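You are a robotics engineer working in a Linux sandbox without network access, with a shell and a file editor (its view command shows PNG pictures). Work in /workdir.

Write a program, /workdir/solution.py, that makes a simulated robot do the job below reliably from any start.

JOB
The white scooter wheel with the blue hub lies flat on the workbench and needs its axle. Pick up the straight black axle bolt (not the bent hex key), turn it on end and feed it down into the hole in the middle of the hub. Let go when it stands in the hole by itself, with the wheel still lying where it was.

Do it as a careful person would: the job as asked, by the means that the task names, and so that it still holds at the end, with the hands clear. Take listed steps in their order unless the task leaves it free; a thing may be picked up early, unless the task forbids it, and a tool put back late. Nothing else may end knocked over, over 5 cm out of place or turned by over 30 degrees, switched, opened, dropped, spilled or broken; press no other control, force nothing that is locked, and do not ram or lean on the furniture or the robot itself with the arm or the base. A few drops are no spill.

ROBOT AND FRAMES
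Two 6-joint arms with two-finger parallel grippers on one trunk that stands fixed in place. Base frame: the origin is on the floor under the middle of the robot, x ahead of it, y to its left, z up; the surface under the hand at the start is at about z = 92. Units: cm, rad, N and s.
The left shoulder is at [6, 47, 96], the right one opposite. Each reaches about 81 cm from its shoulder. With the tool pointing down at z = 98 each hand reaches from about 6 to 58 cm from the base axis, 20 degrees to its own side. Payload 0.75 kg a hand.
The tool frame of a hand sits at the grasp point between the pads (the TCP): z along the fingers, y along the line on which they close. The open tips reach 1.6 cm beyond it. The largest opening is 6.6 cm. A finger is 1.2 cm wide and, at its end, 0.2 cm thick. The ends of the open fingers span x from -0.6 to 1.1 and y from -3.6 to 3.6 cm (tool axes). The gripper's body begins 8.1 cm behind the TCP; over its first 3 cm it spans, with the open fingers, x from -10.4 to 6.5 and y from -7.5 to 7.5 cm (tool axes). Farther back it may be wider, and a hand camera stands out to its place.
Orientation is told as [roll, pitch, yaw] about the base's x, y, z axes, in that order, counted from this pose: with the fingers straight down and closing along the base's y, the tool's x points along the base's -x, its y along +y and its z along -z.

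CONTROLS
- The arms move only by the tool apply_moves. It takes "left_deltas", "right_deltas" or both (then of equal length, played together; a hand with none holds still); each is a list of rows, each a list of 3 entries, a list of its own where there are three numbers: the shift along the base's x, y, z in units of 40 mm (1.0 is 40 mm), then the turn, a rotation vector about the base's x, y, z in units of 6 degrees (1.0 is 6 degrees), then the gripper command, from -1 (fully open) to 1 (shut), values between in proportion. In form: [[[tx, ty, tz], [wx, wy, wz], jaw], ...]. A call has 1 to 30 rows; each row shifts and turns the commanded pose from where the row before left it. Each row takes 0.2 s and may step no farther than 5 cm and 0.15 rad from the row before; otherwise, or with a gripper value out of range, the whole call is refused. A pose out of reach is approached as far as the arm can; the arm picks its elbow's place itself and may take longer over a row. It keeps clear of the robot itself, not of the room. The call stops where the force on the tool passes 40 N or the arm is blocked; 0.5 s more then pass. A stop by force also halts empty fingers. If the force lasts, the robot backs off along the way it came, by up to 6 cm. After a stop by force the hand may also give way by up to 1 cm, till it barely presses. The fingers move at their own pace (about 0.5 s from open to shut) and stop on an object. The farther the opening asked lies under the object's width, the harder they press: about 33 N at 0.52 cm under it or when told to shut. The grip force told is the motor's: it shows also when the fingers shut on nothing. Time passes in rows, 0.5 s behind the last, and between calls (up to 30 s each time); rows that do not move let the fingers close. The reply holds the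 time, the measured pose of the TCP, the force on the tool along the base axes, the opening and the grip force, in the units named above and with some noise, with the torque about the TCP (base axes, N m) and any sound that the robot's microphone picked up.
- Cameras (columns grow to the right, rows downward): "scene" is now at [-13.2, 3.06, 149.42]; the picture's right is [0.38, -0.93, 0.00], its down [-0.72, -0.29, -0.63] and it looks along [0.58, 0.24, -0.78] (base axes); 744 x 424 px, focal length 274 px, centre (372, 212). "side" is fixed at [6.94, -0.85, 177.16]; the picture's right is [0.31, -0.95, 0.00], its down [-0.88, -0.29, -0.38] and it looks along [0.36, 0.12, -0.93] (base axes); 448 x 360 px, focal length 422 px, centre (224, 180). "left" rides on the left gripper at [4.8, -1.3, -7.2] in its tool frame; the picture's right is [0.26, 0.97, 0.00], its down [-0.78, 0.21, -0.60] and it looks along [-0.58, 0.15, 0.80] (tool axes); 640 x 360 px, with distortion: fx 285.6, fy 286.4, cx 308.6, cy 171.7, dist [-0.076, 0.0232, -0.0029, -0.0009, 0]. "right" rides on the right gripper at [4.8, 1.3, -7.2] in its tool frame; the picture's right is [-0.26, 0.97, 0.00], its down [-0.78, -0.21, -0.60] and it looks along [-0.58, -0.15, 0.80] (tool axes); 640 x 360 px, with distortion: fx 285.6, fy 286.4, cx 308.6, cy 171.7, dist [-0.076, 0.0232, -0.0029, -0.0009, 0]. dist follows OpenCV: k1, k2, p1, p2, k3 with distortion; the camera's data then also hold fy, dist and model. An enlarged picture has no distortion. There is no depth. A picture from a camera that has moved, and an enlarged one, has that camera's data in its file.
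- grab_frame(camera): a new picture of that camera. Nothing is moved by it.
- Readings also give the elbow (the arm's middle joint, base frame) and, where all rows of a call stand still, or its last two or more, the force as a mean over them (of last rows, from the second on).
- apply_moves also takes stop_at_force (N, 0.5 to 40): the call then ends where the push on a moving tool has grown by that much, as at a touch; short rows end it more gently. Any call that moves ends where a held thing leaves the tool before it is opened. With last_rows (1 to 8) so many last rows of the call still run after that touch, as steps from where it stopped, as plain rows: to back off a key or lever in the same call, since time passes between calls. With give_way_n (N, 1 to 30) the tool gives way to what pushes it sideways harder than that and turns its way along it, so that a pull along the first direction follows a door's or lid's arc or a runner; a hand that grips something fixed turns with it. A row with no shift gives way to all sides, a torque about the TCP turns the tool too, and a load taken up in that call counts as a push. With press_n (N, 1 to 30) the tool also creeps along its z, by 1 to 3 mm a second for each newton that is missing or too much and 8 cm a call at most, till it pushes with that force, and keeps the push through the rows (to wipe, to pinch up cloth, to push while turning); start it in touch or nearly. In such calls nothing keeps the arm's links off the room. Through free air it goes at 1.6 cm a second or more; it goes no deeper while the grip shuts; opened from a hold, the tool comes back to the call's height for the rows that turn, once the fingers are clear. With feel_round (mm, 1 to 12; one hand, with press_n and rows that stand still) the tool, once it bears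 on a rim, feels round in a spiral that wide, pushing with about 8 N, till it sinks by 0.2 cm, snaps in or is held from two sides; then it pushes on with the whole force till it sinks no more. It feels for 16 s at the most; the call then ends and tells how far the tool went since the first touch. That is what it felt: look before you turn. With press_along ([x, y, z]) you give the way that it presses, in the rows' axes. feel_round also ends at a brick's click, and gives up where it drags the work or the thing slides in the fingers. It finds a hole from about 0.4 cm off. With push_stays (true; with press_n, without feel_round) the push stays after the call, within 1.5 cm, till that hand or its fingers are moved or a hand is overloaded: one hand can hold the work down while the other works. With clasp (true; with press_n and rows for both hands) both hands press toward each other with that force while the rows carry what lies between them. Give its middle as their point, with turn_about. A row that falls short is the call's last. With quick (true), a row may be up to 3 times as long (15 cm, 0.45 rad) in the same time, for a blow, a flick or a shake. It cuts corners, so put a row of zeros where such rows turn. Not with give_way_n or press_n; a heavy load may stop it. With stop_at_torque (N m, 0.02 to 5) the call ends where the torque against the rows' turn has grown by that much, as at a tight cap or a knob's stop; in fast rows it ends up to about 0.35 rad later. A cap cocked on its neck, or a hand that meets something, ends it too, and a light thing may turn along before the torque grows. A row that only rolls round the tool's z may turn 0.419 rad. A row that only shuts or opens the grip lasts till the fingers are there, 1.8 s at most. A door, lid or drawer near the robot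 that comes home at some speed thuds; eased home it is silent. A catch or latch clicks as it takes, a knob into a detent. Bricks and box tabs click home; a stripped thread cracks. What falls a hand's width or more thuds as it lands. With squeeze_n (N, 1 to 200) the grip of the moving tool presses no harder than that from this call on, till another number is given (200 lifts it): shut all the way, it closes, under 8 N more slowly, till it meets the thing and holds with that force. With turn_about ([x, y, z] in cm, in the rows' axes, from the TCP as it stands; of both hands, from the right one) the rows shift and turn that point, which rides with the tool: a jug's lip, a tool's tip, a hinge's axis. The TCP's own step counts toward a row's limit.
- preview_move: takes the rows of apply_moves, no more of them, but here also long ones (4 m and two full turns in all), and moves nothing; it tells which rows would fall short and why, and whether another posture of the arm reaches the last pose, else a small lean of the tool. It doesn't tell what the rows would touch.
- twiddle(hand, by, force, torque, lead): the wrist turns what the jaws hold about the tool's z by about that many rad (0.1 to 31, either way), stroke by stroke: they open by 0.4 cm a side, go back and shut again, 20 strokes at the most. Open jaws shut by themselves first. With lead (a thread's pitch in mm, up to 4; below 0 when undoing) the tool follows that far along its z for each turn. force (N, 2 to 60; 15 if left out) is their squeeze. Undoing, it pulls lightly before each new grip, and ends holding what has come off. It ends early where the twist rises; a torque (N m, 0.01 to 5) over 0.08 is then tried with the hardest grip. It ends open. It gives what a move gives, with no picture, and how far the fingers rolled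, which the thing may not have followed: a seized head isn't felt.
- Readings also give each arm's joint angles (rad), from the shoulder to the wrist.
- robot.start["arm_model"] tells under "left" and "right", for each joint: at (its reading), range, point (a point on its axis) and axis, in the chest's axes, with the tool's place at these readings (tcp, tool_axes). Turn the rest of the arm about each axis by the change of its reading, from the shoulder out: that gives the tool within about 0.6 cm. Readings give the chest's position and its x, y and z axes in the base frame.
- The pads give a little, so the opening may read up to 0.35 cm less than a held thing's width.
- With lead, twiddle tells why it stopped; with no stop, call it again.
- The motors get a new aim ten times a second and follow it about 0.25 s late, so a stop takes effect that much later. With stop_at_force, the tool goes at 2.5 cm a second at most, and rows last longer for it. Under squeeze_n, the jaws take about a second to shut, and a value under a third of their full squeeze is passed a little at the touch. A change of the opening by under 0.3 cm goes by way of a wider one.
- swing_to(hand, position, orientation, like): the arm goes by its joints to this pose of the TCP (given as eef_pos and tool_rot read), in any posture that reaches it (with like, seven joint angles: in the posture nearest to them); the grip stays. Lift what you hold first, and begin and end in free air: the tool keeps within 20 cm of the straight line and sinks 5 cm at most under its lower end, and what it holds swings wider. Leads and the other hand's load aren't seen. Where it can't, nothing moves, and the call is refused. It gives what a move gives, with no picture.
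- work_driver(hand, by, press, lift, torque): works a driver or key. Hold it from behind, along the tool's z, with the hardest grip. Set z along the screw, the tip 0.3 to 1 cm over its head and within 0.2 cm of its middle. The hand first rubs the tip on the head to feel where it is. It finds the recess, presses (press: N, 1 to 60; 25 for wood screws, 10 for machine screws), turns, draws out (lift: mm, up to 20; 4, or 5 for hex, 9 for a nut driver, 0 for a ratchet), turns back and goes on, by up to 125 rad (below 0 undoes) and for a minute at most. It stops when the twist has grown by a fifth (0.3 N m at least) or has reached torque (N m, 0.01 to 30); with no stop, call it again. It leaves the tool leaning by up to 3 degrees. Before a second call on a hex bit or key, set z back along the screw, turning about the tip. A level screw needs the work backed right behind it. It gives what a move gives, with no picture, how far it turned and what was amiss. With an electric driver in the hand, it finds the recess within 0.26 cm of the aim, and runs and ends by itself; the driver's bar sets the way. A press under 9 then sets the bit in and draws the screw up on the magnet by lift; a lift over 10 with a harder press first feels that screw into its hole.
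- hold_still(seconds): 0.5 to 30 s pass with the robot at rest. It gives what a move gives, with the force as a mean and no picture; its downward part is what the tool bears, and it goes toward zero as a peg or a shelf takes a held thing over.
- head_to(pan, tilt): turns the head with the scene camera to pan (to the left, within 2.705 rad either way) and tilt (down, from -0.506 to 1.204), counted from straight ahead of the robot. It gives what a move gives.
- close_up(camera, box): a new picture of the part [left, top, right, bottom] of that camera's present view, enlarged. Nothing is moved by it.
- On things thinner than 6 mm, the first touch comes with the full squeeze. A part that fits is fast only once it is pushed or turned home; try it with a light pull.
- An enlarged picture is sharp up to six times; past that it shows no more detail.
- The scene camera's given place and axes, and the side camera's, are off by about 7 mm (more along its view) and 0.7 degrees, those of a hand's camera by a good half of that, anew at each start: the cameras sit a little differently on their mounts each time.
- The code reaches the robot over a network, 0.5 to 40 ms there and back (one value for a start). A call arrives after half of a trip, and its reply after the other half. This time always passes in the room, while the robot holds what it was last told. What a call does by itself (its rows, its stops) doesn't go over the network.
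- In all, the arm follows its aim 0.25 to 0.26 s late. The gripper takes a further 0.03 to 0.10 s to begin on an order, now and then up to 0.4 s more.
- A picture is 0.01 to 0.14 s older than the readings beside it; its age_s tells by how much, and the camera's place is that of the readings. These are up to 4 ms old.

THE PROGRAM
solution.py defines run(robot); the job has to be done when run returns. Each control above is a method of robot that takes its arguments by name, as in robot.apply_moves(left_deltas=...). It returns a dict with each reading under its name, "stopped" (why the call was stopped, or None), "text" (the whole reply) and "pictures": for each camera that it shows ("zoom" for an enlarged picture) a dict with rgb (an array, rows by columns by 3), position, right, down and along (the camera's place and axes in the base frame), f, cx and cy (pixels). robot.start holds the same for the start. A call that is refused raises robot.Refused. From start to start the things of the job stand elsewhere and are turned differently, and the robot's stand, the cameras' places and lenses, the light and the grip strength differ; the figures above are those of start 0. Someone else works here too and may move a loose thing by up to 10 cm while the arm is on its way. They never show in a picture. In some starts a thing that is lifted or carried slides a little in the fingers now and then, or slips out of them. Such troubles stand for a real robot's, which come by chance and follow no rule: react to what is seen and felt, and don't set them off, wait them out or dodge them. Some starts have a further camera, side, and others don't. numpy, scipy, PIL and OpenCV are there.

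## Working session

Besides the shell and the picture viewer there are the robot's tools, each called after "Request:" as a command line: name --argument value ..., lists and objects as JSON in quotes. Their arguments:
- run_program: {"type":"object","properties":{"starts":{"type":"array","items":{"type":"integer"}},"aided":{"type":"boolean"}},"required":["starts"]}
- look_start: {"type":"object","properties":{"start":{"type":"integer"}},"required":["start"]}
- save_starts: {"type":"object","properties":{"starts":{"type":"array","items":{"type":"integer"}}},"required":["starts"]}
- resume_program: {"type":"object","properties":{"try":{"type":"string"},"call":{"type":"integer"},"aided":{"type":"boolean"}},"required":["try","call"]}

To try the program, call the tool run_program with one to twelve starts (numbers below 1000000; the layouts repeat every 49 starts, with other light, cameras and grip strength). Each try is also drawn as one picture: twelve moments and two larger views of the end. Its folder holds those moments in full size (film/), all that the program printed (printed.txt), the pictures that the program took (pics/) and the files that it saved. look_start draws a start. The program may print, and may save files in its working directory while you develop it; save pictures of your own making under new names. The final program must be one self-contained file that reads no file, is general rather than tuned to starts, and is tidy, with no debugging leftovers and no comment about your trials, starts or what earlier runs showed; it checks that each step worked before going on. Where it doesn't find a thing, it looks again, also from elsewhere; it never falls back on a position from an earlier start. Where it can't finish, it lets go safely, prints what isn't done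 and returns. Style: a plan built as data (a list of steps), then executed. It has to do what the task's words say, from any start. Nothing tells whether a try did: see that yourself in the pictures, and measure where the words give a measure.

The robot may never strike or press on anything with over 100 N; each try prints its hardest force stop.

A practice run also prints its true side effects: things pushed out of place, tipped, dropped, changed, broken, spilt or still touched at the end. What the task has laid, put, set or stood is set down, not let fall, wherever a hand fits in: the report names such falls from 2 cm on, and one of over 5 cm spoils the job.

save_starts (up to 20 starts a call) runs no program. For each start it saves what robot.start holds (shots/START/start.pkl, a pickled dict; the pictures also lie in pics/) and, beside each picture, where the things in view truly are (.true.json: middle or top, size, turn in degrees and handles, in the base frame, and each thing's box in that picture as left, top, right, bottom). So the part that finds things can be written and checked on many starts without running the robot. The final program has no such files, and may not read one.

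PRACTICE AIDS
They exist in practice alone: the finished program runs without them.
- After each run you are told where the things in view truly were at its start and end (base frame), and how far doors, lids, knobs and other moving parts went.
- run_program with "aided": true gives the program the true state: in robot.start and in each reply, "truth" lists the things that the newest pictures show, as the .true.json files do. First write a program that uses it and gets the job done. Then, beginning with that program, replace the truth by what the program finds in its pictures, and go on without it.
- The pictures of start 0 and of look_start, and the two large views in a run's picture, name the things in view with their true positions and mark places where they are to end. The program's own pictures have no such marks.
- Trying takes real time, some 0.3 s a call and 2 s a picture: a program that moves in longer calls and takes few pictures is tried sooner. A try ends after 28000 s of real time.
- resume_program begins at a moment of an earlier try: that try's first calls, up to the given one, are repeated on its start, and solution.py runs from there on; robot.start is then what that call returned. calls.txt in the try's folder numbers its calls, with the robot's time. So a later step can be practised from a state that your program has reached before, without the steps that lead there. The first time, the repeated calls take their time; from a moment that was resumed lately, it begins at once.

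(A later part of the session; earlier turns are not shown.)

```bash
cd /workdir && cat build.sh && wc -l dev/p*.py && cat dev/p1_head.py dev/p2_vision.py
```

```text
#!/bin/bash
# build.sh [moves] : development build with tracing;  build.sh final : the plain program
cd /workdir
cat dev/p1_head.py dev/p2_vision.py dev/p3_arm.py dev/p4_plan.py dev/p5_job.py > solution.py
if [ "$1" != final ]; then
  echo "DBG_MOVES = $([ "$1" = moves ] && echo True || echo False)" >> solution.py
  echo "DBG_STEPS = 'survey park aim_at_bolt grip lay_down find_bolt_again turn_on_end watch line_up feed let_go check_standing plan_job look_with_hand put_back'.split()" >> solution.py
  cat dev/dbg.py >> solution.py
fi
python3 -m py_compile solution.py
   62 dev/p1_head.py
  331 dev/p2_vision.py
  188 dev/p3_arm.py
  133 dev/p4_plan.py
  301 dev/p5_job.py
 1015 total
"""Stand the black axle bolt in the hub of the scooter wheel.

The bolt is gripped at a slant, so that the wrist can turn it on end with the
hand still clear of the bench. If no arm can grip it like that where it lies,
it is first laid down again at a better place. The head camera and the camera
of the free hand then guide it into the hole, measured against the wheel's rim.

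Lengths are in cm, angles in rad, all in the robot's base frame.
"""
from collections import Counter, namedtuple
from contextlib import suppress
from itertools import product

import cv2
import numpy as np
from scipy import ndimage
from scipy.optimize import least_squares
from scipy.spatial.transform import Rotation

rad = np.radians
UP = np.array([0.0, 0.0, 1.0])

# The things of the job.
BENCH = 92.0
WHEEL_R, WHEEL_H = 5.5, 2.4
RIM_R, RIM_H = 3.97, 2.3         # the circle where blue hub and white tyre meet
HUB_TOP = BENCH + 2.2            # under this height the hub hides the bolt
BOLT_L, SHAFT_L, SHAFT_R, HEAD_R = 6.8, 6.0, 0.4, 0.65
LYING_H = 0.55                   # height of the lying bolt's axis


class Setback(Exception):
    """A step did not have the effect that it should."""


def unit(v):
    return v / np.linalg.norm(v, axis=-1, keepdims=True)


def heading(azimuth, pitch=0.0):
    """The direction with this azimuth that points `pitch` below the level."""
    c = np.cos(pitch)
    return np.stack(np.broadcast_arrays(c * np.cos(azimuth), c * np.sin(azimuth), -np.sin(pitch)), -1)


def azimuth_of(v):
    return np.arctan2(v[1], v[0])


def wrap(angle):
    return (angle + np.pi) % (2 * np.pi) - np.pi


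def turn(rotvec):
    return Rotation.from_rotvec(rotvec).as_matrix()


def turn_between(a, b):
    """The rotation vector that takes orientation a to orientation b."""
    return Rotation.from_matrix(b @ a.T).as_rotvec()


# --------------------------------------------------------------------- seeing

class View:
    """A picture together with its camera."""

    def __init__(self, picture):
        self.rgb = np.asarray(picture["rgb"], np.float32)
        self.position = np.array(picture["position"], float)
        self.axes = np.array([picture[k] for k in ("right", "down", "along")], float)
        self.focal = np.array([picture["f"], picture.get("fy", picture["f"])], float)
        self.centre = np.array([picture["cx"], picture["cy"]], float) - 0.5
        self.size = np.array(self.rgb.shape[1::-1])
        if "dist" in picture:
            lens = np.diag([*self.focal, 1.0])
            lens[:2, 2] = self.centre
            self.rgb = cv2.undistort(self.rgb, lens, np.array(picture["dist"], float))
        # Low on black things and their sheen, high on bright or coloured ones, also in shadow.
        smooth = cv2.GaussianBlur(self.rgb, (0, 0), 0.8)
        self.shade = np.log(smooth.max(2) - 0.75 * smooth.min(2) + 6)

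    def project(self, points):
        local = (points - self.position) @ self.axes.T
        return local[..., :2] / local[..., 2:] * self.focal + self.centre

    def rays(self, pixels):
        flat = (pixels - self.centre) / self.focal
        return flat @ self.axes[:2] + self.axes[2]

    def on_level(self, pixels, z):
        rays = self.rays(pixels)
        return self.position + rays * (z - self.position[2]) / rays[..., 2:]

    def scale_at(self, point):
        """Pixels to the cm."""
        return self.focal[0] / ((point - self.position) @ self.axes[2])


def sample(image, pixels):
    return ndimage.map_coordinates(image, [pixels[..., 1], pixels[..., 0]], order=1, mode="nearest")


def edge_contrast(view, points, outward, margin):
    """How much blacker the picture is inside these outline points than outside, -1 to 1."""
    inside, outside = (sample(view.shade, view.project(points + s * margin * outward)) for s in (-1, 1))
    return np.tanh(1.3 * (outside - inside))


def blobs(mask, min_area):
    """The pixel coordinates of each connected part of a mask."""
    count, labels, stats, _ = cv2.connectedComponentsWithStats(mask.astype(np.uint8))
    for i in range(1, count):
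        if stats[i, cv2.CC_STAT_AREA] >= min_area:
            yield np.argwhere(labels == i)[:, ::-1].astype(float)


def circle(centre, radius, height, count=90):
    angles = np.linspace(0, 2 * np.pi, count, endpoint=False)
    return centre + radius * heading(angles) + height * UP


def rim_edge(view, wheel, reach):
    """Pixels near the expected rim where the picture steps from hub to tyre."""
    ring = view.project(circle(wheel, RIM_R, RIM_H))
    outward = unit(view.project(circle(wheel, RIM_R + 0.1, RIM_H)) - ring)
    scale = view.scale_at(wheel)
    offsets = np.linspace(-reach, reach, 81) * scale
    lines = sample(view.rgb[..., 0], ring[:, None] + offsets[:, None] * outward[:, None])
    width = max(1.0, 1.0 / (offsets[1] - offsets[0]))
    slope = ndimage.gaussian_filter1d(lines, width, axis=1, order=1)
    found = ring + offsets[slope.argmax(1), None] * outward
    margin = max(2.0, 0.1 * scale) * outward
    inside, outside = (sample(view.rgb[..., 0], found + side * margin) for side in (-1, 1))
    blue = sample(view.rgb[..., 2], found - margin)
    return found[(outside > 2 * inside + 20) & (blue > 1.2 * inside)]


def blue_patches(view):
    red, green, blue = np.moveaxis(cv2.GaussianBlur(view.rgb, (0, 0), 0.8), 2, 0)
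    mask = ((blue > 1.4 * red + 8) & (blue > 1.15 * green)).astype(np.uint8)
    return blobs(cv2.morphologyEx(mask, cv2.MORPH_CLOSE, np.ones((3, 3), np.uint8)), 40)


def find_wheel(view):
    """Where the middle of the wheel rests on the bench, or None."""
    best, most = None, 45
    for pixels in blue_patches(view):
        if view.rays(pixels)[:, 2].max() > -0.1:
            continue
        flat = view.on_level(pixels, BENCH + RIM_H)[:, :2]
        middle, radius = cv2.minEnclosingCircle(flat.astype(np.float32))
        if not 0.7 < radius / RIM_R < 1.4:
            continue
        wheel = np.array([*middle, BENCH])
        edge = rim_edge(view, wheel, 1.2)
        if len(edge) > most:
            flat = view.on_level(edge, BENCH + RIM_H)[:, :2]
            fit = least_squares(lambda c: np.linalg.norm(flat - c[:2], axis=1) - c[2],
                                [*middle, radius], loss="cauchy", f_scale=0.1)
            best, most = np.array([*fit.x[:2], BENCH]), len(edge)
    return best


def turn_to_hub(view, wheel):
    """Roughly correct a hand camera's axes, so that the hub shows where it is known to lie."""
    expected = unit(wheel + RIM_H * UP - view.position)
    rays = unit(view.rays(np.vstack([np.empty((0, 2)), *blue_patches(view)])))
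    near = rays[rays @ expected > np.cos(rad(20))]
    if len(near):
        view.axes = Rotation.align_vectors([expected], [near.mean(0)])[0].apply(view.axes)


def register(view, wheel, tilt_doubt):
    """Correct a view's camera pose so that its rim lies level at `wheel`.

    Returns where the wheel lay by the uncorrected view, or None if it isn't seen.
    """
    seen = find_wheel(view)
    if seen is None:
        return None
    rim = wheel + RIM_H * UP
    arm, axes = view.position - seen - RIM_H * UP, view.axes

    def place(change):
        tilt = turn([change[3], change[4], 0.0])
        view.position, view.axes = rim + tilt @ arm + change[:3], axes @ tilt.T

    def misfit(change, edge):
        place(change)
        off = np.linalg.norm(view.on_level(edge, rim[2]) - rim, axis=1) - RIM_R
        return np.append(off / 0.03, change[3:] / tilt_doubt)

    change = np.zeros(5)
    for reach in (0.9, 0.3):
        place(change)
        edge = rim_edge(view, wheel, reach)
        if len(edge) < 40:
            return None
        change = least_squares(misfit, change, args=(edge,), loss="soft_l1", x_scale=[1, 1, 1, .03, .03]).x
    return seen if np.median(np.abs(misfit(change, edge))) < 2 else None


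Bolt = namedtuple("Bolt", "tip axis")     # the axis points from the tip to the head

STATIONS = np.concatenate([np.linspace(0.25, SHAFT_L - 0.4, 22), np.linspace(SHAFT_L + 0.2, BOLT_L - 0.15, 4)])
RADII = np.where(STATIONS < SHAFT_L, SHAFT_R, HEAD_R)


def along(bolt, distance):
    return bolt.tip + distance * bolt.axis


def lying_bolt(x, y, azimuth):
    axis = heading(azimuth, -0.035)
    return Bolt(np.array([x, y, BENCH + LYING_H]) - BOLT_L / 2 * axis, axis)


def outline_score(view, tips, axes, margin, floor=0.0):
    """How well the picture shows the bolt's outline in each of many poses, up to 1.
    What lies under the height `floor` is taken as hidden, and counts as fair."""
    tips, axes = tips[:, None], axes[:, None]
    sight = unit(tips + BOLT_L / 2 * axes - view.position)
    across = unit(np.cross(axes, sight))
    onward = np.cross(sight, across)
    depth = np.cross(across, axes)
    depth *= np.sign(np.sum(depth * onward, -1, keepdims=True))

    spine = tips + STATIONS[:, None] * axes
    left, right = (edge_contrast(view, spine + s * RADII[:, None] * across, s * across, margin) for s in (-1, 1))
    sides = np.where(spine[..., 2] > floor, 0.25 * (left + right) + 0.5 * np.minimum(left, right), 0.4)
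    arc = np.array([[-0.6], [0.0], [0.6]])
    cap = np.sin(arc) * across + np.cos(arc) * depth
    top = edge_contrast(view, tips + BOLT_L * axes + 0.9 * HEAD_R * cap, onward, margin).mean(1)
    end = edge_contrast(view, tips - 0.85 * SHAFT_R * cap, -onward, margin).mean(1)
    end = np.where(tips[:, 0, 2] > floor, end, 0.4)
    return (sides.sum(1) + 3 * top + 3 * end) / (len(STATIONS) + 6)


def search(score, start, spread, margins, draws=1500):
    """Maximise score(candidates, margin) by drawing again and again round the best ones."""
    random = np.random.default_rng(0)
    best = np.array([start], float)
    cloud = best + random.normal(size=(draws, len(start))) * spread
    for margin in margins:
        cloud = np.vstack([best, cloud])
        scores = score(cloud, margin)
        best = cloud[np.argsort(-scores)[:20]]
        parents, others, thirds = best[(len(best) * random.random((3, 300)) ** 2).astype(int)]
        sizes = 10 ** random.uniform(-2.0, -0.2, (300, 1))
        cloud = parents + 0.6 * (others - thirds) + sizes * random.normal(size=parents.shape) * spread
    return best[0], scores.max()


def dark_bars(view):
    """Each dark streak on the bench of about the bolt's size, as a guess at the bolt."""
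    scale = view.scale_at(view.on_level(view.size / 2, BENCH))
    size = int(2.2 * scale) | 1
    ground = cv2.morphologyEx(view.shade, cv2.MORPH_CLOSE, cv2.getStructuringElement(cv2.MORPH_ELLIPSE, (size, size)))
    bars = []
    for pixels in blobs(ground - view.shade > 0.6, 1.5 * scale ** 2):
        flat = view.on_level(pixels, BENCH + LYING_H)
        axes = np.linalg.svd(flat - flat.mean(0), full_matrices=False)[2]
        extent = flat @ axes.T
        length, width = np.ptp(extent, axis=0)[:2]
        if 4.5 < length < 10.5 and width < 3.0:
            middle = (extent.min(0) + extent.max(0)) / 2 @ axes
            bars.append(lying_bolt(*middle[:2], azimuth_of(axes[0])))
    return bars


def fit_lying_bolt(view, guess, doubt=0.3, height_doubt=0.01):
    """The lying bolt near this guess, either way round, that best explains the picture; and its score."""
    middle, azimuth = along(guess, BOLT_L / 2), azimuth_of(guess.axis)
    sight = view.position - middle

    def poses(x):
        centres = middle + x[:, :2] @ np.eye(3)[:2] + x[:, 3:] * sight / sight[2]
        axes = heading(x[:, 2], -np.arcsin(guess.axis[2]))
        return centres - BOLT_L / 2 * axes, axes

    def score(x, margin):
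        return outline_score(view, *poses(x), margin) - 0.002 * (x[:, 3] / height_doubt) ** 2

    margins = np.maximum(np.geomspace(0.25, 0.05, 16), max(0.11, 1.0 / view.scale_at(middle)))
    spread = [doubt, doubt, 0.1, height_doubt]
    x, value = max((search(score, [0, 0, azimuth + flip, 0], spread, margins, int(4000 * doubt))
                    for flip in (0, np.pi)), key=lambda result: result[1])
    tips, axes = poses(x[None])
    return Bolt(tips[0], axes[0]), value


def dark_width(view, bolt, start, end):
    """The width of the black band between two stations of the bolt; 0 unless it lies on a light ground."""
    across = unit(np.cross(bolt.axis, bolt.tip - view.position))
    offsets = np.linspace(-1.2, 1.2, 121)
    spine = along(bolt, np.linspace(start, end, 12)[:, None, None])
    profile = sample(view.shade, view.project(spine + offsets[:, None] * across)).mean(0)
    dark, light = np.percentile(profile, [15, 85])
    band = offsets[profile < (dark + light) / 2]
    return np.ptp(band) if light > max(dark + 0.45, np.percentile(view.shade, 75) - 0.9) else 0.0


def has_bolt_shape(view, bolt):
    """Tells the bolt from the thinner hex key and from other dark streaks."""
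    shaft, head = dark_width(view, bolt, 0.8, 4.8), dark_width(view, bolt, SHAFT_L + 0.2, BOLT_L - 0.2)
    return 0.68 < shaft < 1.15 and shaft + 0.2 < head < 1.8


def fit_bolt(views, guess, doubt, lean_doubt, floor=0.0):
    """The bolt near this guess that best explains two registered views; and its score in each."""
    across = np.linalg.svd(guess.axis[None])[2][1:]

    def poses(x):
        axes = unit(guess.axis + x[:, 3:] @ across)
        return along(guess, BOLT_L / 2) + x[:, :3] - BOLT_L / 2 * axes, axes

    def scores(x, margin):
        return np.array([outline_score(view, *poses(x), margin, floor) for view in views])

    spread = np.array([doubt] * 3 + [lean_doubt] * 2)
    margins = np.maximum(np.geomspace(0.3, 0.03, 30), 0.08)
    x, _ = search(lambda x, margin: scores(x, margin).mean(0) - 0.002 * np.sum((x / spread) ** 2, 1),
                  np.zeros(5), spread, margins, 8000)
    tips, axes = poses(x[None])
    return Bolt(tips[0], axes[0]), scores(x[None], 0.11)[:, 0]


def find_fallen_bolt(views, wheel):
    """The bolt if two registered views show it lying on the wheel or against it, else None."""
    def poses(x):
        distance = np.linalg.norm(x[:, :2], axis=1, keepdims=True)
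        height = LYING_H + (WHEEL_H - 0.2) * (distance < WHEEL_R - 0.3)
        centres = wheel + np.hstack([x[:, :2] / np.maximum(1.0, distance / 7.5), height])
        return centres - BOLT_L / 2 * heading(x[:, 2]), heading(x[:, 2])

    fits = []
    for view in views:
        x, _ = search(lambda x, margin: outline_score(view, *poses(x), margin),
                      np.zeros(3), [4.0, 4.0, 3.0], np.geomspace(0.3, 0.11, 12), 50000)
        for tip, axis in zip(*poses(np.array([x, x + [0, 0, np.pi]]))):
            bolt, values = fit_bolt(views, Bolt(tip, axis), 0.7, 0.25)
            if values.min() > 0.27 and abs(bolt.axis[2]) < 0.65 and any(has_bolt_shape(v, bolt) for v in views):
                fits.append((values.sum(), bolt))
    return max(fits, key=lambda fit: fit[0])[1] if fits else None


# Edges of an open finger as its hand's camera sees them: from, to, outward (tool axes, +y finger).
FINGER_EDGES = np.array([[(0.71, 3.3, 1.6), (-0.17, 3.3, 1.6), (0.0, -0.7, 0.7)],
                         [(-0.17, 3.3, 1.6), (-0.58, 3.3, -0.6), (-0.7, -0.7, 0.0)],
                         [(0.71, 3.65, 1.6), (1.11, 3.89, 0.2), (0.7, 0.5, 0.5)]])


def centre_on_fingers(view, pose):
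    """Correct a hand camera's place so that the open fingers show where they are."""
    edges = np.concatenate([FINGER_EDGES, FINGER_EDGES * [1, -1, 1]]) @ pose.axes.T
    share = np.linspace(0.12, 0.88, 6)[:, None, None]
    points = pose.place + ((1 - share) * edges[:, 0] + share * edges[:, 1]).reshape(-1, 3)
    outward = np.tile(edges[:, 2], (len(share), 1))
    offset, value = search(lambda x, margin: edge_contrast(view, points + x[:, None], outward, margin).mean(1),
                           np.zeros(3), 0.5, np.geomspace(0.25, 0.06, 14), 3000)
    if value > 0.4:
        view.position = view.position - offset


class BenchMap:
    """How far each place on the bench is from its edges and from things lying on it."""
    CORNER, CELL, CELLS = np.array([15.0, -55.0]), 0.5, (130, 220)

    def __init__(self, view, wheel, bolt):
        places = np.stack([*(np.indices(self.CELLS) * self.CELL + self.CORNER[:, None, None]),
                           np.full(self.CELLS, BENCH)], -1)
        pixels = view.project(places)
        in_view = np.all((pixels > 0) & (pixels < view.size - 1), -1)
        colour = np.log(np.stack([sample(view.rgb[..., c], pixels) for c in range(3)], -1) + 10)
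        colour = cv2.GaussianBlur(colour, (0, 0), 0.8)
        from_wheel = np.linalg.norm(places - wheel, axis=-1)
        off = colour - np.median(colour[in_view & (from_wheel < 25)], 0)
        light = off.mean(-1)
        bare = in_view & (np.abs(off - light[..., None]).max(-1) < 0.17)
        bare &= (light > -0.55) & (np.abs(light - ndimage.median_filter(light, 31)) < 0.25)
        if bolt is not None:
            station = np.clip((places - bolt.tip) @ bolt.axis, 0, BOLT_L)
            bare |= np.linalg.norm((places - along(bolt, station[..., None]))[..., :2], axis=-1) < 2.0
        bare = ~ndimage.binary_opening(~bare, np.ones((2, 2))) & (from_wheel > WHEEL_R)
        self.distance = ndimage.distance_transform_edt(np.pad(bare, 1))[1:-1, 1:-1] * self.CELL

    def room(self, points):
        """The least free distance round these points."""
        cells = (np.atleast_2d(points)[:, :2] - self.CORNER) / self.CELL
        return sample(self.distance, cells[:, ::-1]).min()
```

```bash
cd /workdir && cat dev/p3_arm.py dev/p4_plan.py
```

```text
# --------------------------------------------------------------------- moving

Pose = namedtuple("Pose", "place axes")

PLAY = np.array([3, 36, 14, 5, 8, 3]) / 1000      # how far each joint's command turns before the joint follows
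UPPER_JOINTS = np.array([0, 1, 1, 0, 0, 0], bool)
OPEN, SHUT = 6.6, 0.0


def tool_axes(azimuth, pitch, roll=0.0):
    """Fingers toward `azimuth`, `pitch` below the level, the hand's camera under them."""
    return Rotation.from_euler("ZXY", [azimuth, roll, np.pi / 2 + pitch]).as_matrix()


def tool_angles(axes):
    azimuth, roll, tip = Rotation.from_matrix(axes).as_euler("ZXY")
    return np.array([azimuth, tip % (2 * np.pi) - np.pi / 2, roll])


def shifted(pose, shift):
    return Pose(pose.place + shift, pose.axes)


class Arm:
    """One arm: its kinematics, and moves that make up for the friction in its joints."""

    def __init__(self, robot, name):
        self.robot, self.name = robot, name
        model = robot.start["arm_model"][name]
        points = np.array(model["point"]) + robot.start["chest position"]
        tcp = np.array(model["tcp"]) + robot.start["chest position"]
        self.side = model["axis"][0][2]
        self.shoulder = points[1]
        self.upper, self.fore, self.hand = np.linalg.norm(np.diff([*points[[1, 3, 5]], tcp], axis=0), axis=1)
        upper = points[3] - points[1]
        self.crook = np.arctan2(upper @ heading(self.side * model["at"][0]), upper[2]) - model["at"][1]
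        self.limits = np.delete(model["range"], 2, 0)
        self.limits[2, 0] = self.crook + 0.15      # short of a stretched elbow
        self.limits[4, 0] = 0.12                   # short of a straight wrist
        self.read(robot.start)
        self.aim, self.slack, self.opening = self.pose, np.zeros(6), OPEN
        camera = View(robot.start["pictures"][name]).position
        self.camera = (camera - self.pose.place) @ self.pose.axes

    def read(self, reply):
        axes = Rotation.from_euler("xyz", reply[self.name + "_tool_rot"]).as_matrix() @ np.diag([-1.0, 1, -1])
        self.pose = Pose(np.array(reply[self.name + "_eef_pos"], float), axes)
        self.width = reply[self.name + "_gripper_width"]

    def forward(self, q):
        waist = turn(self.side * q[0] * UP)
        forearm = waist @ turn([0, q[1] + q[2], 0])
        axes = forearm @ Rotation.from_euler("ZYZ", [self.side * q[3], q[4], self.side * q[5]]).as_matrix()
        elbow = self.shoulder + self.upper * (waist @ turn([0, q[1] + self.crook, 0]))[:, 2]
        return Pose(elbow + self.fore * forearm[:, 2] + self.hand * axes[:, 2], axes)

    def wrist(self, pose):
        return pose.place - self.hand * pose.axes[:, 2] - self.shoulder

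    def joints(self, pose):
        wrist = self.wrist(pose)
        span = np.linalg.norm(wrist)
        first, second = (np.arccos(min(1.0, (a * a + span * span - b * b) / (2 * a * span)))
                         for a, b in ((self.upper, self.fore), (self.fore, self.upper)))
        waist, slope = azimuth_of(wrist), np.arccos(wrist[2] / span)
        shoulder = slope - first - self.crook
        forearm = np.array([heading(waist, slope + second), heading(waist + np.pi / 2),
                            heading(waist, slope + second - np.pi / 2)])
        m = forearm @ pose.axes
        return np.array([self.side * waist, shoulder, slope + second - shoulder,
                         self.side * np.arctan2(m[1, 2], m[0, 2]), np.arccos(np.clip(m[2, 2], -1, 1)),
                         self.side * np.arctan2(m[2, 1], -m[2, 0])])

    def leeway(self, *poses):
        """How much the arm has to spare at the worst of these poses: 1 is plenty, under 0 too little."""
        spare = 1.0
        for pose in poses:
            q = self.joints(pose)
            reach = self.upper + self.fore - np.linalg.norm(self.wrist(pose))
            room = min(np.min(q - self.limits[:, 0]), np.min(self.limits[:, 1] - q))
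            spare = min(spare, (reach - 0.4) / 6.0, (room - 0.04) / 0.35)
        return spare

    def eased(self, pose):
        """This pose, drawn back toward the shoulder and unbent as far as the arm needs it."""
        wrist = self.wrist(pose)
        excess = np.hypot(*wrist[:2]) - np.sqrt((self.upper + self.fore - 1.6) ** 2 - wrist[2] ** 2)
        q = self.joints(shifted(pose, -max(0.0, excess) * heading(azimuth_of(wrist))))
        return self.forward(np.clip(q, *(self.limits + [0.06, -0.06]).T))

    def route(self, start, goal):
        """Joint angles along an even way between two poses, or None if the arm can't go it.
        A held bolt goes straight, so that it stays over the bench; else the wrist does."""
        end = self.joints(goal)
        if np.any(end != np.clip(end, *self.limits.T)):
            return None
        first, last = tool_angles(start.axes), tool_angles(goal.axes)
        short = wrap(last[0] - first[0])
        levers = (0.0, self.hand) if self.holds_bolt() else (self.hand,)
        for swing, lever in product((short, short - np.sign(short) * 2 * np.pi), levers):
            last[0] = first[0] + swing
            leaving, arriving = (pose.place - lever * pose.axes[:, 2] for pose in (start, goal))
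            count = int(max(np.linalg.norm(goal.place - start.place) / 2.5, np.abs(last - first).max() / 0.1)) + 1
            path = [self.joints(start)]
            for share in np.arange(1, count) / count:
                axes = tool_axes(*(first + share * (last - first)))
                place = leaving + share * (arriving - leaving) + lever * axes[:, 2]
                place[2] = start.place[2] + share * (goal.place[2] - start.place[2])
                path.append(self.joints(self.eased(Pose(place, axes))))
            path = np.array(path + [end])
            if np.abs(np.diff(path, axis=0)).max() < 0.7:
                return path[1:]
        return None

    def send(self, aims):
        """Command these poses, one after the other."""
        rows, jaw = [], float(np.clip(1 - 2 * self.opening / OPEN, -1, 1))
        for aim in aims:
            shift, twist = aim.place - self.aim.place, turn_between(self.aim.axes, aim.axes)
            count = int(max(np.linalg.norm(shift) / 4.0, np.linalg.norm(twist) / 0.14)) + 1
            rows += [[(shift / count / 4.0).tolist(), (twist / count / rad(6)).tolist(), jaw]] * count
            self.aim = aim
        for first in range(0, len(rows), 30):
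            reply = self.robot.apply_moves(**{self.name + "_deltas": rows[first:first + 30]})
            self.read(reply)
            if reply["stopped"] or "out of reach" in reply["text"]:
                self.aim, self.slack = self.pose, np.zeros(6)
                raise Setback(f"the {self.name} arm's move ended early: {reply['stopped'] or 'out of reach'}")

    def follow(self, path):
        """Go through these joint angles, leading each joint by its play and its present offset."""
        before = self.joints(self.pose)
        offset = self.joints(self.aim) - before - self.slack
        aims = []
        for q in path:
            self.slack = np.where(np.abs(q - before) > 0.002, np.sign(q - before) * PLAY / 2, self.slack)
            aims.append(self.forward(np.clip(q + offset + self.slack, *self.limits.T)))
            before = q
        self.send(aims)

    def go(self, goal, within=0.6):
        """Move to a pose and correct until the readings agree with it."""
        path = self.route(self.pose, goal)
        if path is None:
            raise Setback(f"the {self.name} arm has no way to its next pose")
        self.follow(path)
        for _ in range(4):
            miss = (goal.place - self.pose.place) * [1, 1, 0.6]
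            if max(np.linalg.norm(miss), 8 * np.linalg.norm(turn_between(self.pose.axes, goal.axes))) < within:
                break
            self.follow(path[-1:])

    def rise_to(self, height):
        if self.pose.place[2] < height - 0.8:
            self.go(self.eased(shifted(self.pose, (height - self.pose.place[2]) * UP)))

    def set_opening(self, opening):
        self.opening = opening
        self.send([self.aim] * 3)

    def holds_bolt(self):
        return self.opening == SHUT and 0.42 < self.width < 1.6

    def step_down(self, pose):
        """Sink a little toward the line under the pose. Shoulder and elbow go on or wait,
        since reversing them would jog the hand. Returns whether one of them had to take up its play."""
        here, slack = self.joints(self.pose), self.slack
        level, lower = (self.joints(Pose(np.append(pose.place[:2], self.pose.place[2] - drop), pose.axes))
                        for drop in (0.0, 0.2))
        waits = UPPER_JOINTS & ((lower - here) * (lower - level) < 0)
        self.follow([np.where(waits, here, lower)])
        return np.any(UPPER_JOINTS & (slack != self.slack))

    def touch_down(self, pose, beyond):
        """Sink until something bears the hand, to at most `beyond` cm under the pose."""
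        height, light, patience = self.pose.place[2], self.aim, 4
        for _ in range(80):
            if self.pose.place[2] <= pose.place[2] - beyond:
                return
            took_up_play = self.step_down(pose)
            patience -= 1
            if took_up_play or abs(self.pose.place[2] - height) > 0.08:
                height, light, patience = self.pose.place[2], self.aim, 3 + took_up_play
            elif patience == 0:
                self.send([light])
                return


# ------------------------------------------------------------------- planning

# flip: 0 with the hand's camera on the tip's side, pi on the head's; station: cm from the tip;
# skew: how far the closing fingers turn the bolt on the bench.
Grasp = namedtuple("Grasp", "flip pitch roll skew station")
FEEDING_GRASP = Grasp(0.0, rad(116), 0.0, 0.0, 4.5)      # leans over the head
FEEDING_PITCH = FEEDING_GRASP.pitch - np.pi / 2
FLATTEST = rad(14)                                  # any flatter, and the hand would meet the bench
FINGER_CORNERS = np.array([[-0.17, 0.0, 1.6], [0.71, 0.0, 1.6]])
PINCH = np.array([0.27, 0.0, 1.15])                 # where the bolt's axis passes between the pads
GRASP_OPENING = 2.8
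# The outer faces of the fingers at that opening, and the edge of the gripper's body on its camera's side.
HAND_OUTLINE = np.array([[x, side * y, z] for side in (-1, 1) for x, y, z in (
    (0.3, 1.6, 1.6), (-0.8, 2.3, -1.2), (1.6, 2.3, -1.2), (6.5, 2.0, -8.1), (6.5, 6.0, -8.1))])
PARK = np.array([26.0, 40.0, 116.0])
CARRY_H = BENCH + 7.0
CLEAR_H = BENCH + 11.0
HOVER_TIP = WHEEL_H + 3.5


def grasp_pose(bolt, grasp):
    """The pose with the pads beside the lying bolt and the fingertips on the bench."""
    axes = tool_axes(azimuth_of(bolt.axis) + grasp.flip + grasp.skew, grasp.pitch, grasp.roll)
    place = along(bolt, grasp.station) - axes @ PINCH
    place[2] = along(bolt, grasp.station)[2] - LYING_H - (FINGER_CORNERS @ axes[2]).min()
    return Pose(place, axes)


def look_pose(arm, bolt, grasp, higher=0.0):
    """A pose over the grasp from which the hand's camera sees the whole bolt."""
    low = grasp_pose(bolt, grasp._replace(pitch=max(grasp.pitch, rad(55))))
    middle = along(bolt, BOLT_L / 2)
    place = middle - low.axes @ [-2.2, 0.0, 5.4]
    place[2] = low.place[2] + 4.5
    back = place + low.axes @ arm.camera - middle
    return arm.eased(Pose(place + higher * back / back[2], low.axes))


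def in_tool(bolt, pose):
    return Bolt((bolt.tip - pose.place) @ pose.axes, bolt.axis @ pose.axes)


def in_base(held, pose):
    return Bolt(pose.place + pose.axes @ held.tip, pose.axes @ held.axis)


def feeding_pose(held, tip, azimuth):
    """The pose that stands the held bolt upright with its tip at `tip`."""
    axes = tool_axes(azimuth, FEEDING_PITCH)
    axes = Rotation.align_vectors([UP], [axes @ held.axis])[0].as_matrix() @ axes
    return Pose(tip - axes @ held.tip, axes)


def grasp_value(arm, bolt, grasp, bench):
    """How good a grasp is, for reach and for room round the hand; under 0 it won't do."""
    low = grasp_pose(bolt, grasp)
    value = arm.leeway(low, shifted(low, 3.0 * UP))
    if value < 0:
        return value
    outline = low.place + HAND_OUTLINE @ low.axes.T
    room = bench.room(outline[outline[:, 2] < BENCH + 3.5])
    return value * min(1.0, 0.02 + room / 1.2)


def plan_feeding(arm, wheel, head_place):
    """The best azimuth for this hand over the wheel, side-on to the head camera; and its value."""
    sample_bolt = lying_bolt(0, 0, 0)
    held = in_tool(sample_bolt, grasp_pose(sample_bolt, FEEDING_GRASP))
    options = []
    for offset in rad(np.arange(60, 116, 5)):
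        azimuth = azimuth_of(wheel - head_place) + arm.side * offset
        poses = [feeding_pose(held, wheel + height * UP, azimuth) for height in (0, HOVER_TIP)]
        options.append((arm.leeway(*poses) - 0.3 * abs(offset - rad(85)), azimuth))
    return max(options)


def plan_watching(arm, wheel, head_place, used):
    """A pose whose camera sees the hub between its fingers, across the head camera's line of sight,
    and if it can be, away from the poses already used."""
    hub = wheel + WHEEL_H * UP
    sight = unit(hub - head_place)
    gaze = unit(np.array([0.0, 0.0, 1.6]) - arm.camera)
    best, most = None, 0.0
    for offset, pitch, distance in product(rad(np.arange(25, 100, 5)), rad([56, 62]), range(26, 50, 2)):
        axes = tool_axes(azimuth_of(sight) + arm.side * offset, pitch)
        pose = Pose(hub - axes @ (arm.camera + distance * gaze), axes)
        hand = pose.place - np.outer([0, 10, 20], axes[:, 2]) - hub
        if np.linalg.norm(np.cross(hand, sight), axis=1).min() < 13 or arm.leeway(pose) < 0.3:
            continue
        value = abs(np.sin(azimuth_of(axes @ gaze) - azimuth_of(sight))) / np.sqrt(distance)
        value /= 1 + sum(np.linalg.norm(pose.place - old.place) < 3.5 for old in used)
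        if value > most:
            best, most = pose, value
    return best


def plan_relay(arms, feeder, bolt, bench, failed):
    """An arm, a grasp, and a pose in which to lay the bolt down so that the feeding arm can grip it well."""
    middle = along(bolt, BOLT_L / 2)
    spots = []
    for x, y in product(np.arange(30.0, 60, 3), np.arange(-30.0, 40, 3)):
        if bench.room([x, y]) > 7.5:
            for azimuth in rad(np.arange(0, 360, 20)):
                spot = lying_bolt(x, y, azimuth)
                value = grasp_value(feeder, spot, FEEDING_GRASP, bench)
                effort = 0.02 * np.hypot(x - middle[0], y - middle[1]) + 0.15 * abs(wrap(azimuth - azimuth_of(bolt.axis)))
                if value > 0.3:
                    spots.append((value - effort, spot))
    spots.sort(key=lambda entry: -entry[0])

    grasps = []
    for arm, flip, pitch, roll, skew in product(arms, (0, np.pi), rad([42, 55, 65, 77, 90, 103, 116]),
                                                rad([0, -10, 10]), rad([0, -20, 20, -40, 40])):
        grasp = Grasp(flip, pitch, roll, skew, 3.7)
        value = grasp_value(arm, bolt, grasp, bench)
        if value > 0 and (arm, grasp) not in failed:
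            awkward = 0.4 * abs(pitch - np.pi / 2) + 3 * abs(roll) + 0.8 * abs(skew)
            grasps.append((np.sqrt(value) - awkward, arm, grasp))
    grasps.sort(key=lambda entry: -entry[0])

    best, most = None, -np.inf
    for (grasp_worth, arm, grasp), (spot_worth, spot) in product(grasps, spots):
        if grasp_worth + spot_worth <= most:
            continue
        square = grasp._replace(skew=0.0)
        value = grasp_value(arm, spot, square, bench)
        worth = grasp_worth + spot_worth - 5 * max(0.0, 0.4 - value)
        if value > 0.1 and worth > most and \
                arm.route(look_pose(arm, bolt, grasp), look_pose(arm, spot, square)) is not None:
            best, most = (arm, grasp, grasp_pose(spot, square)), worth
    return best
```

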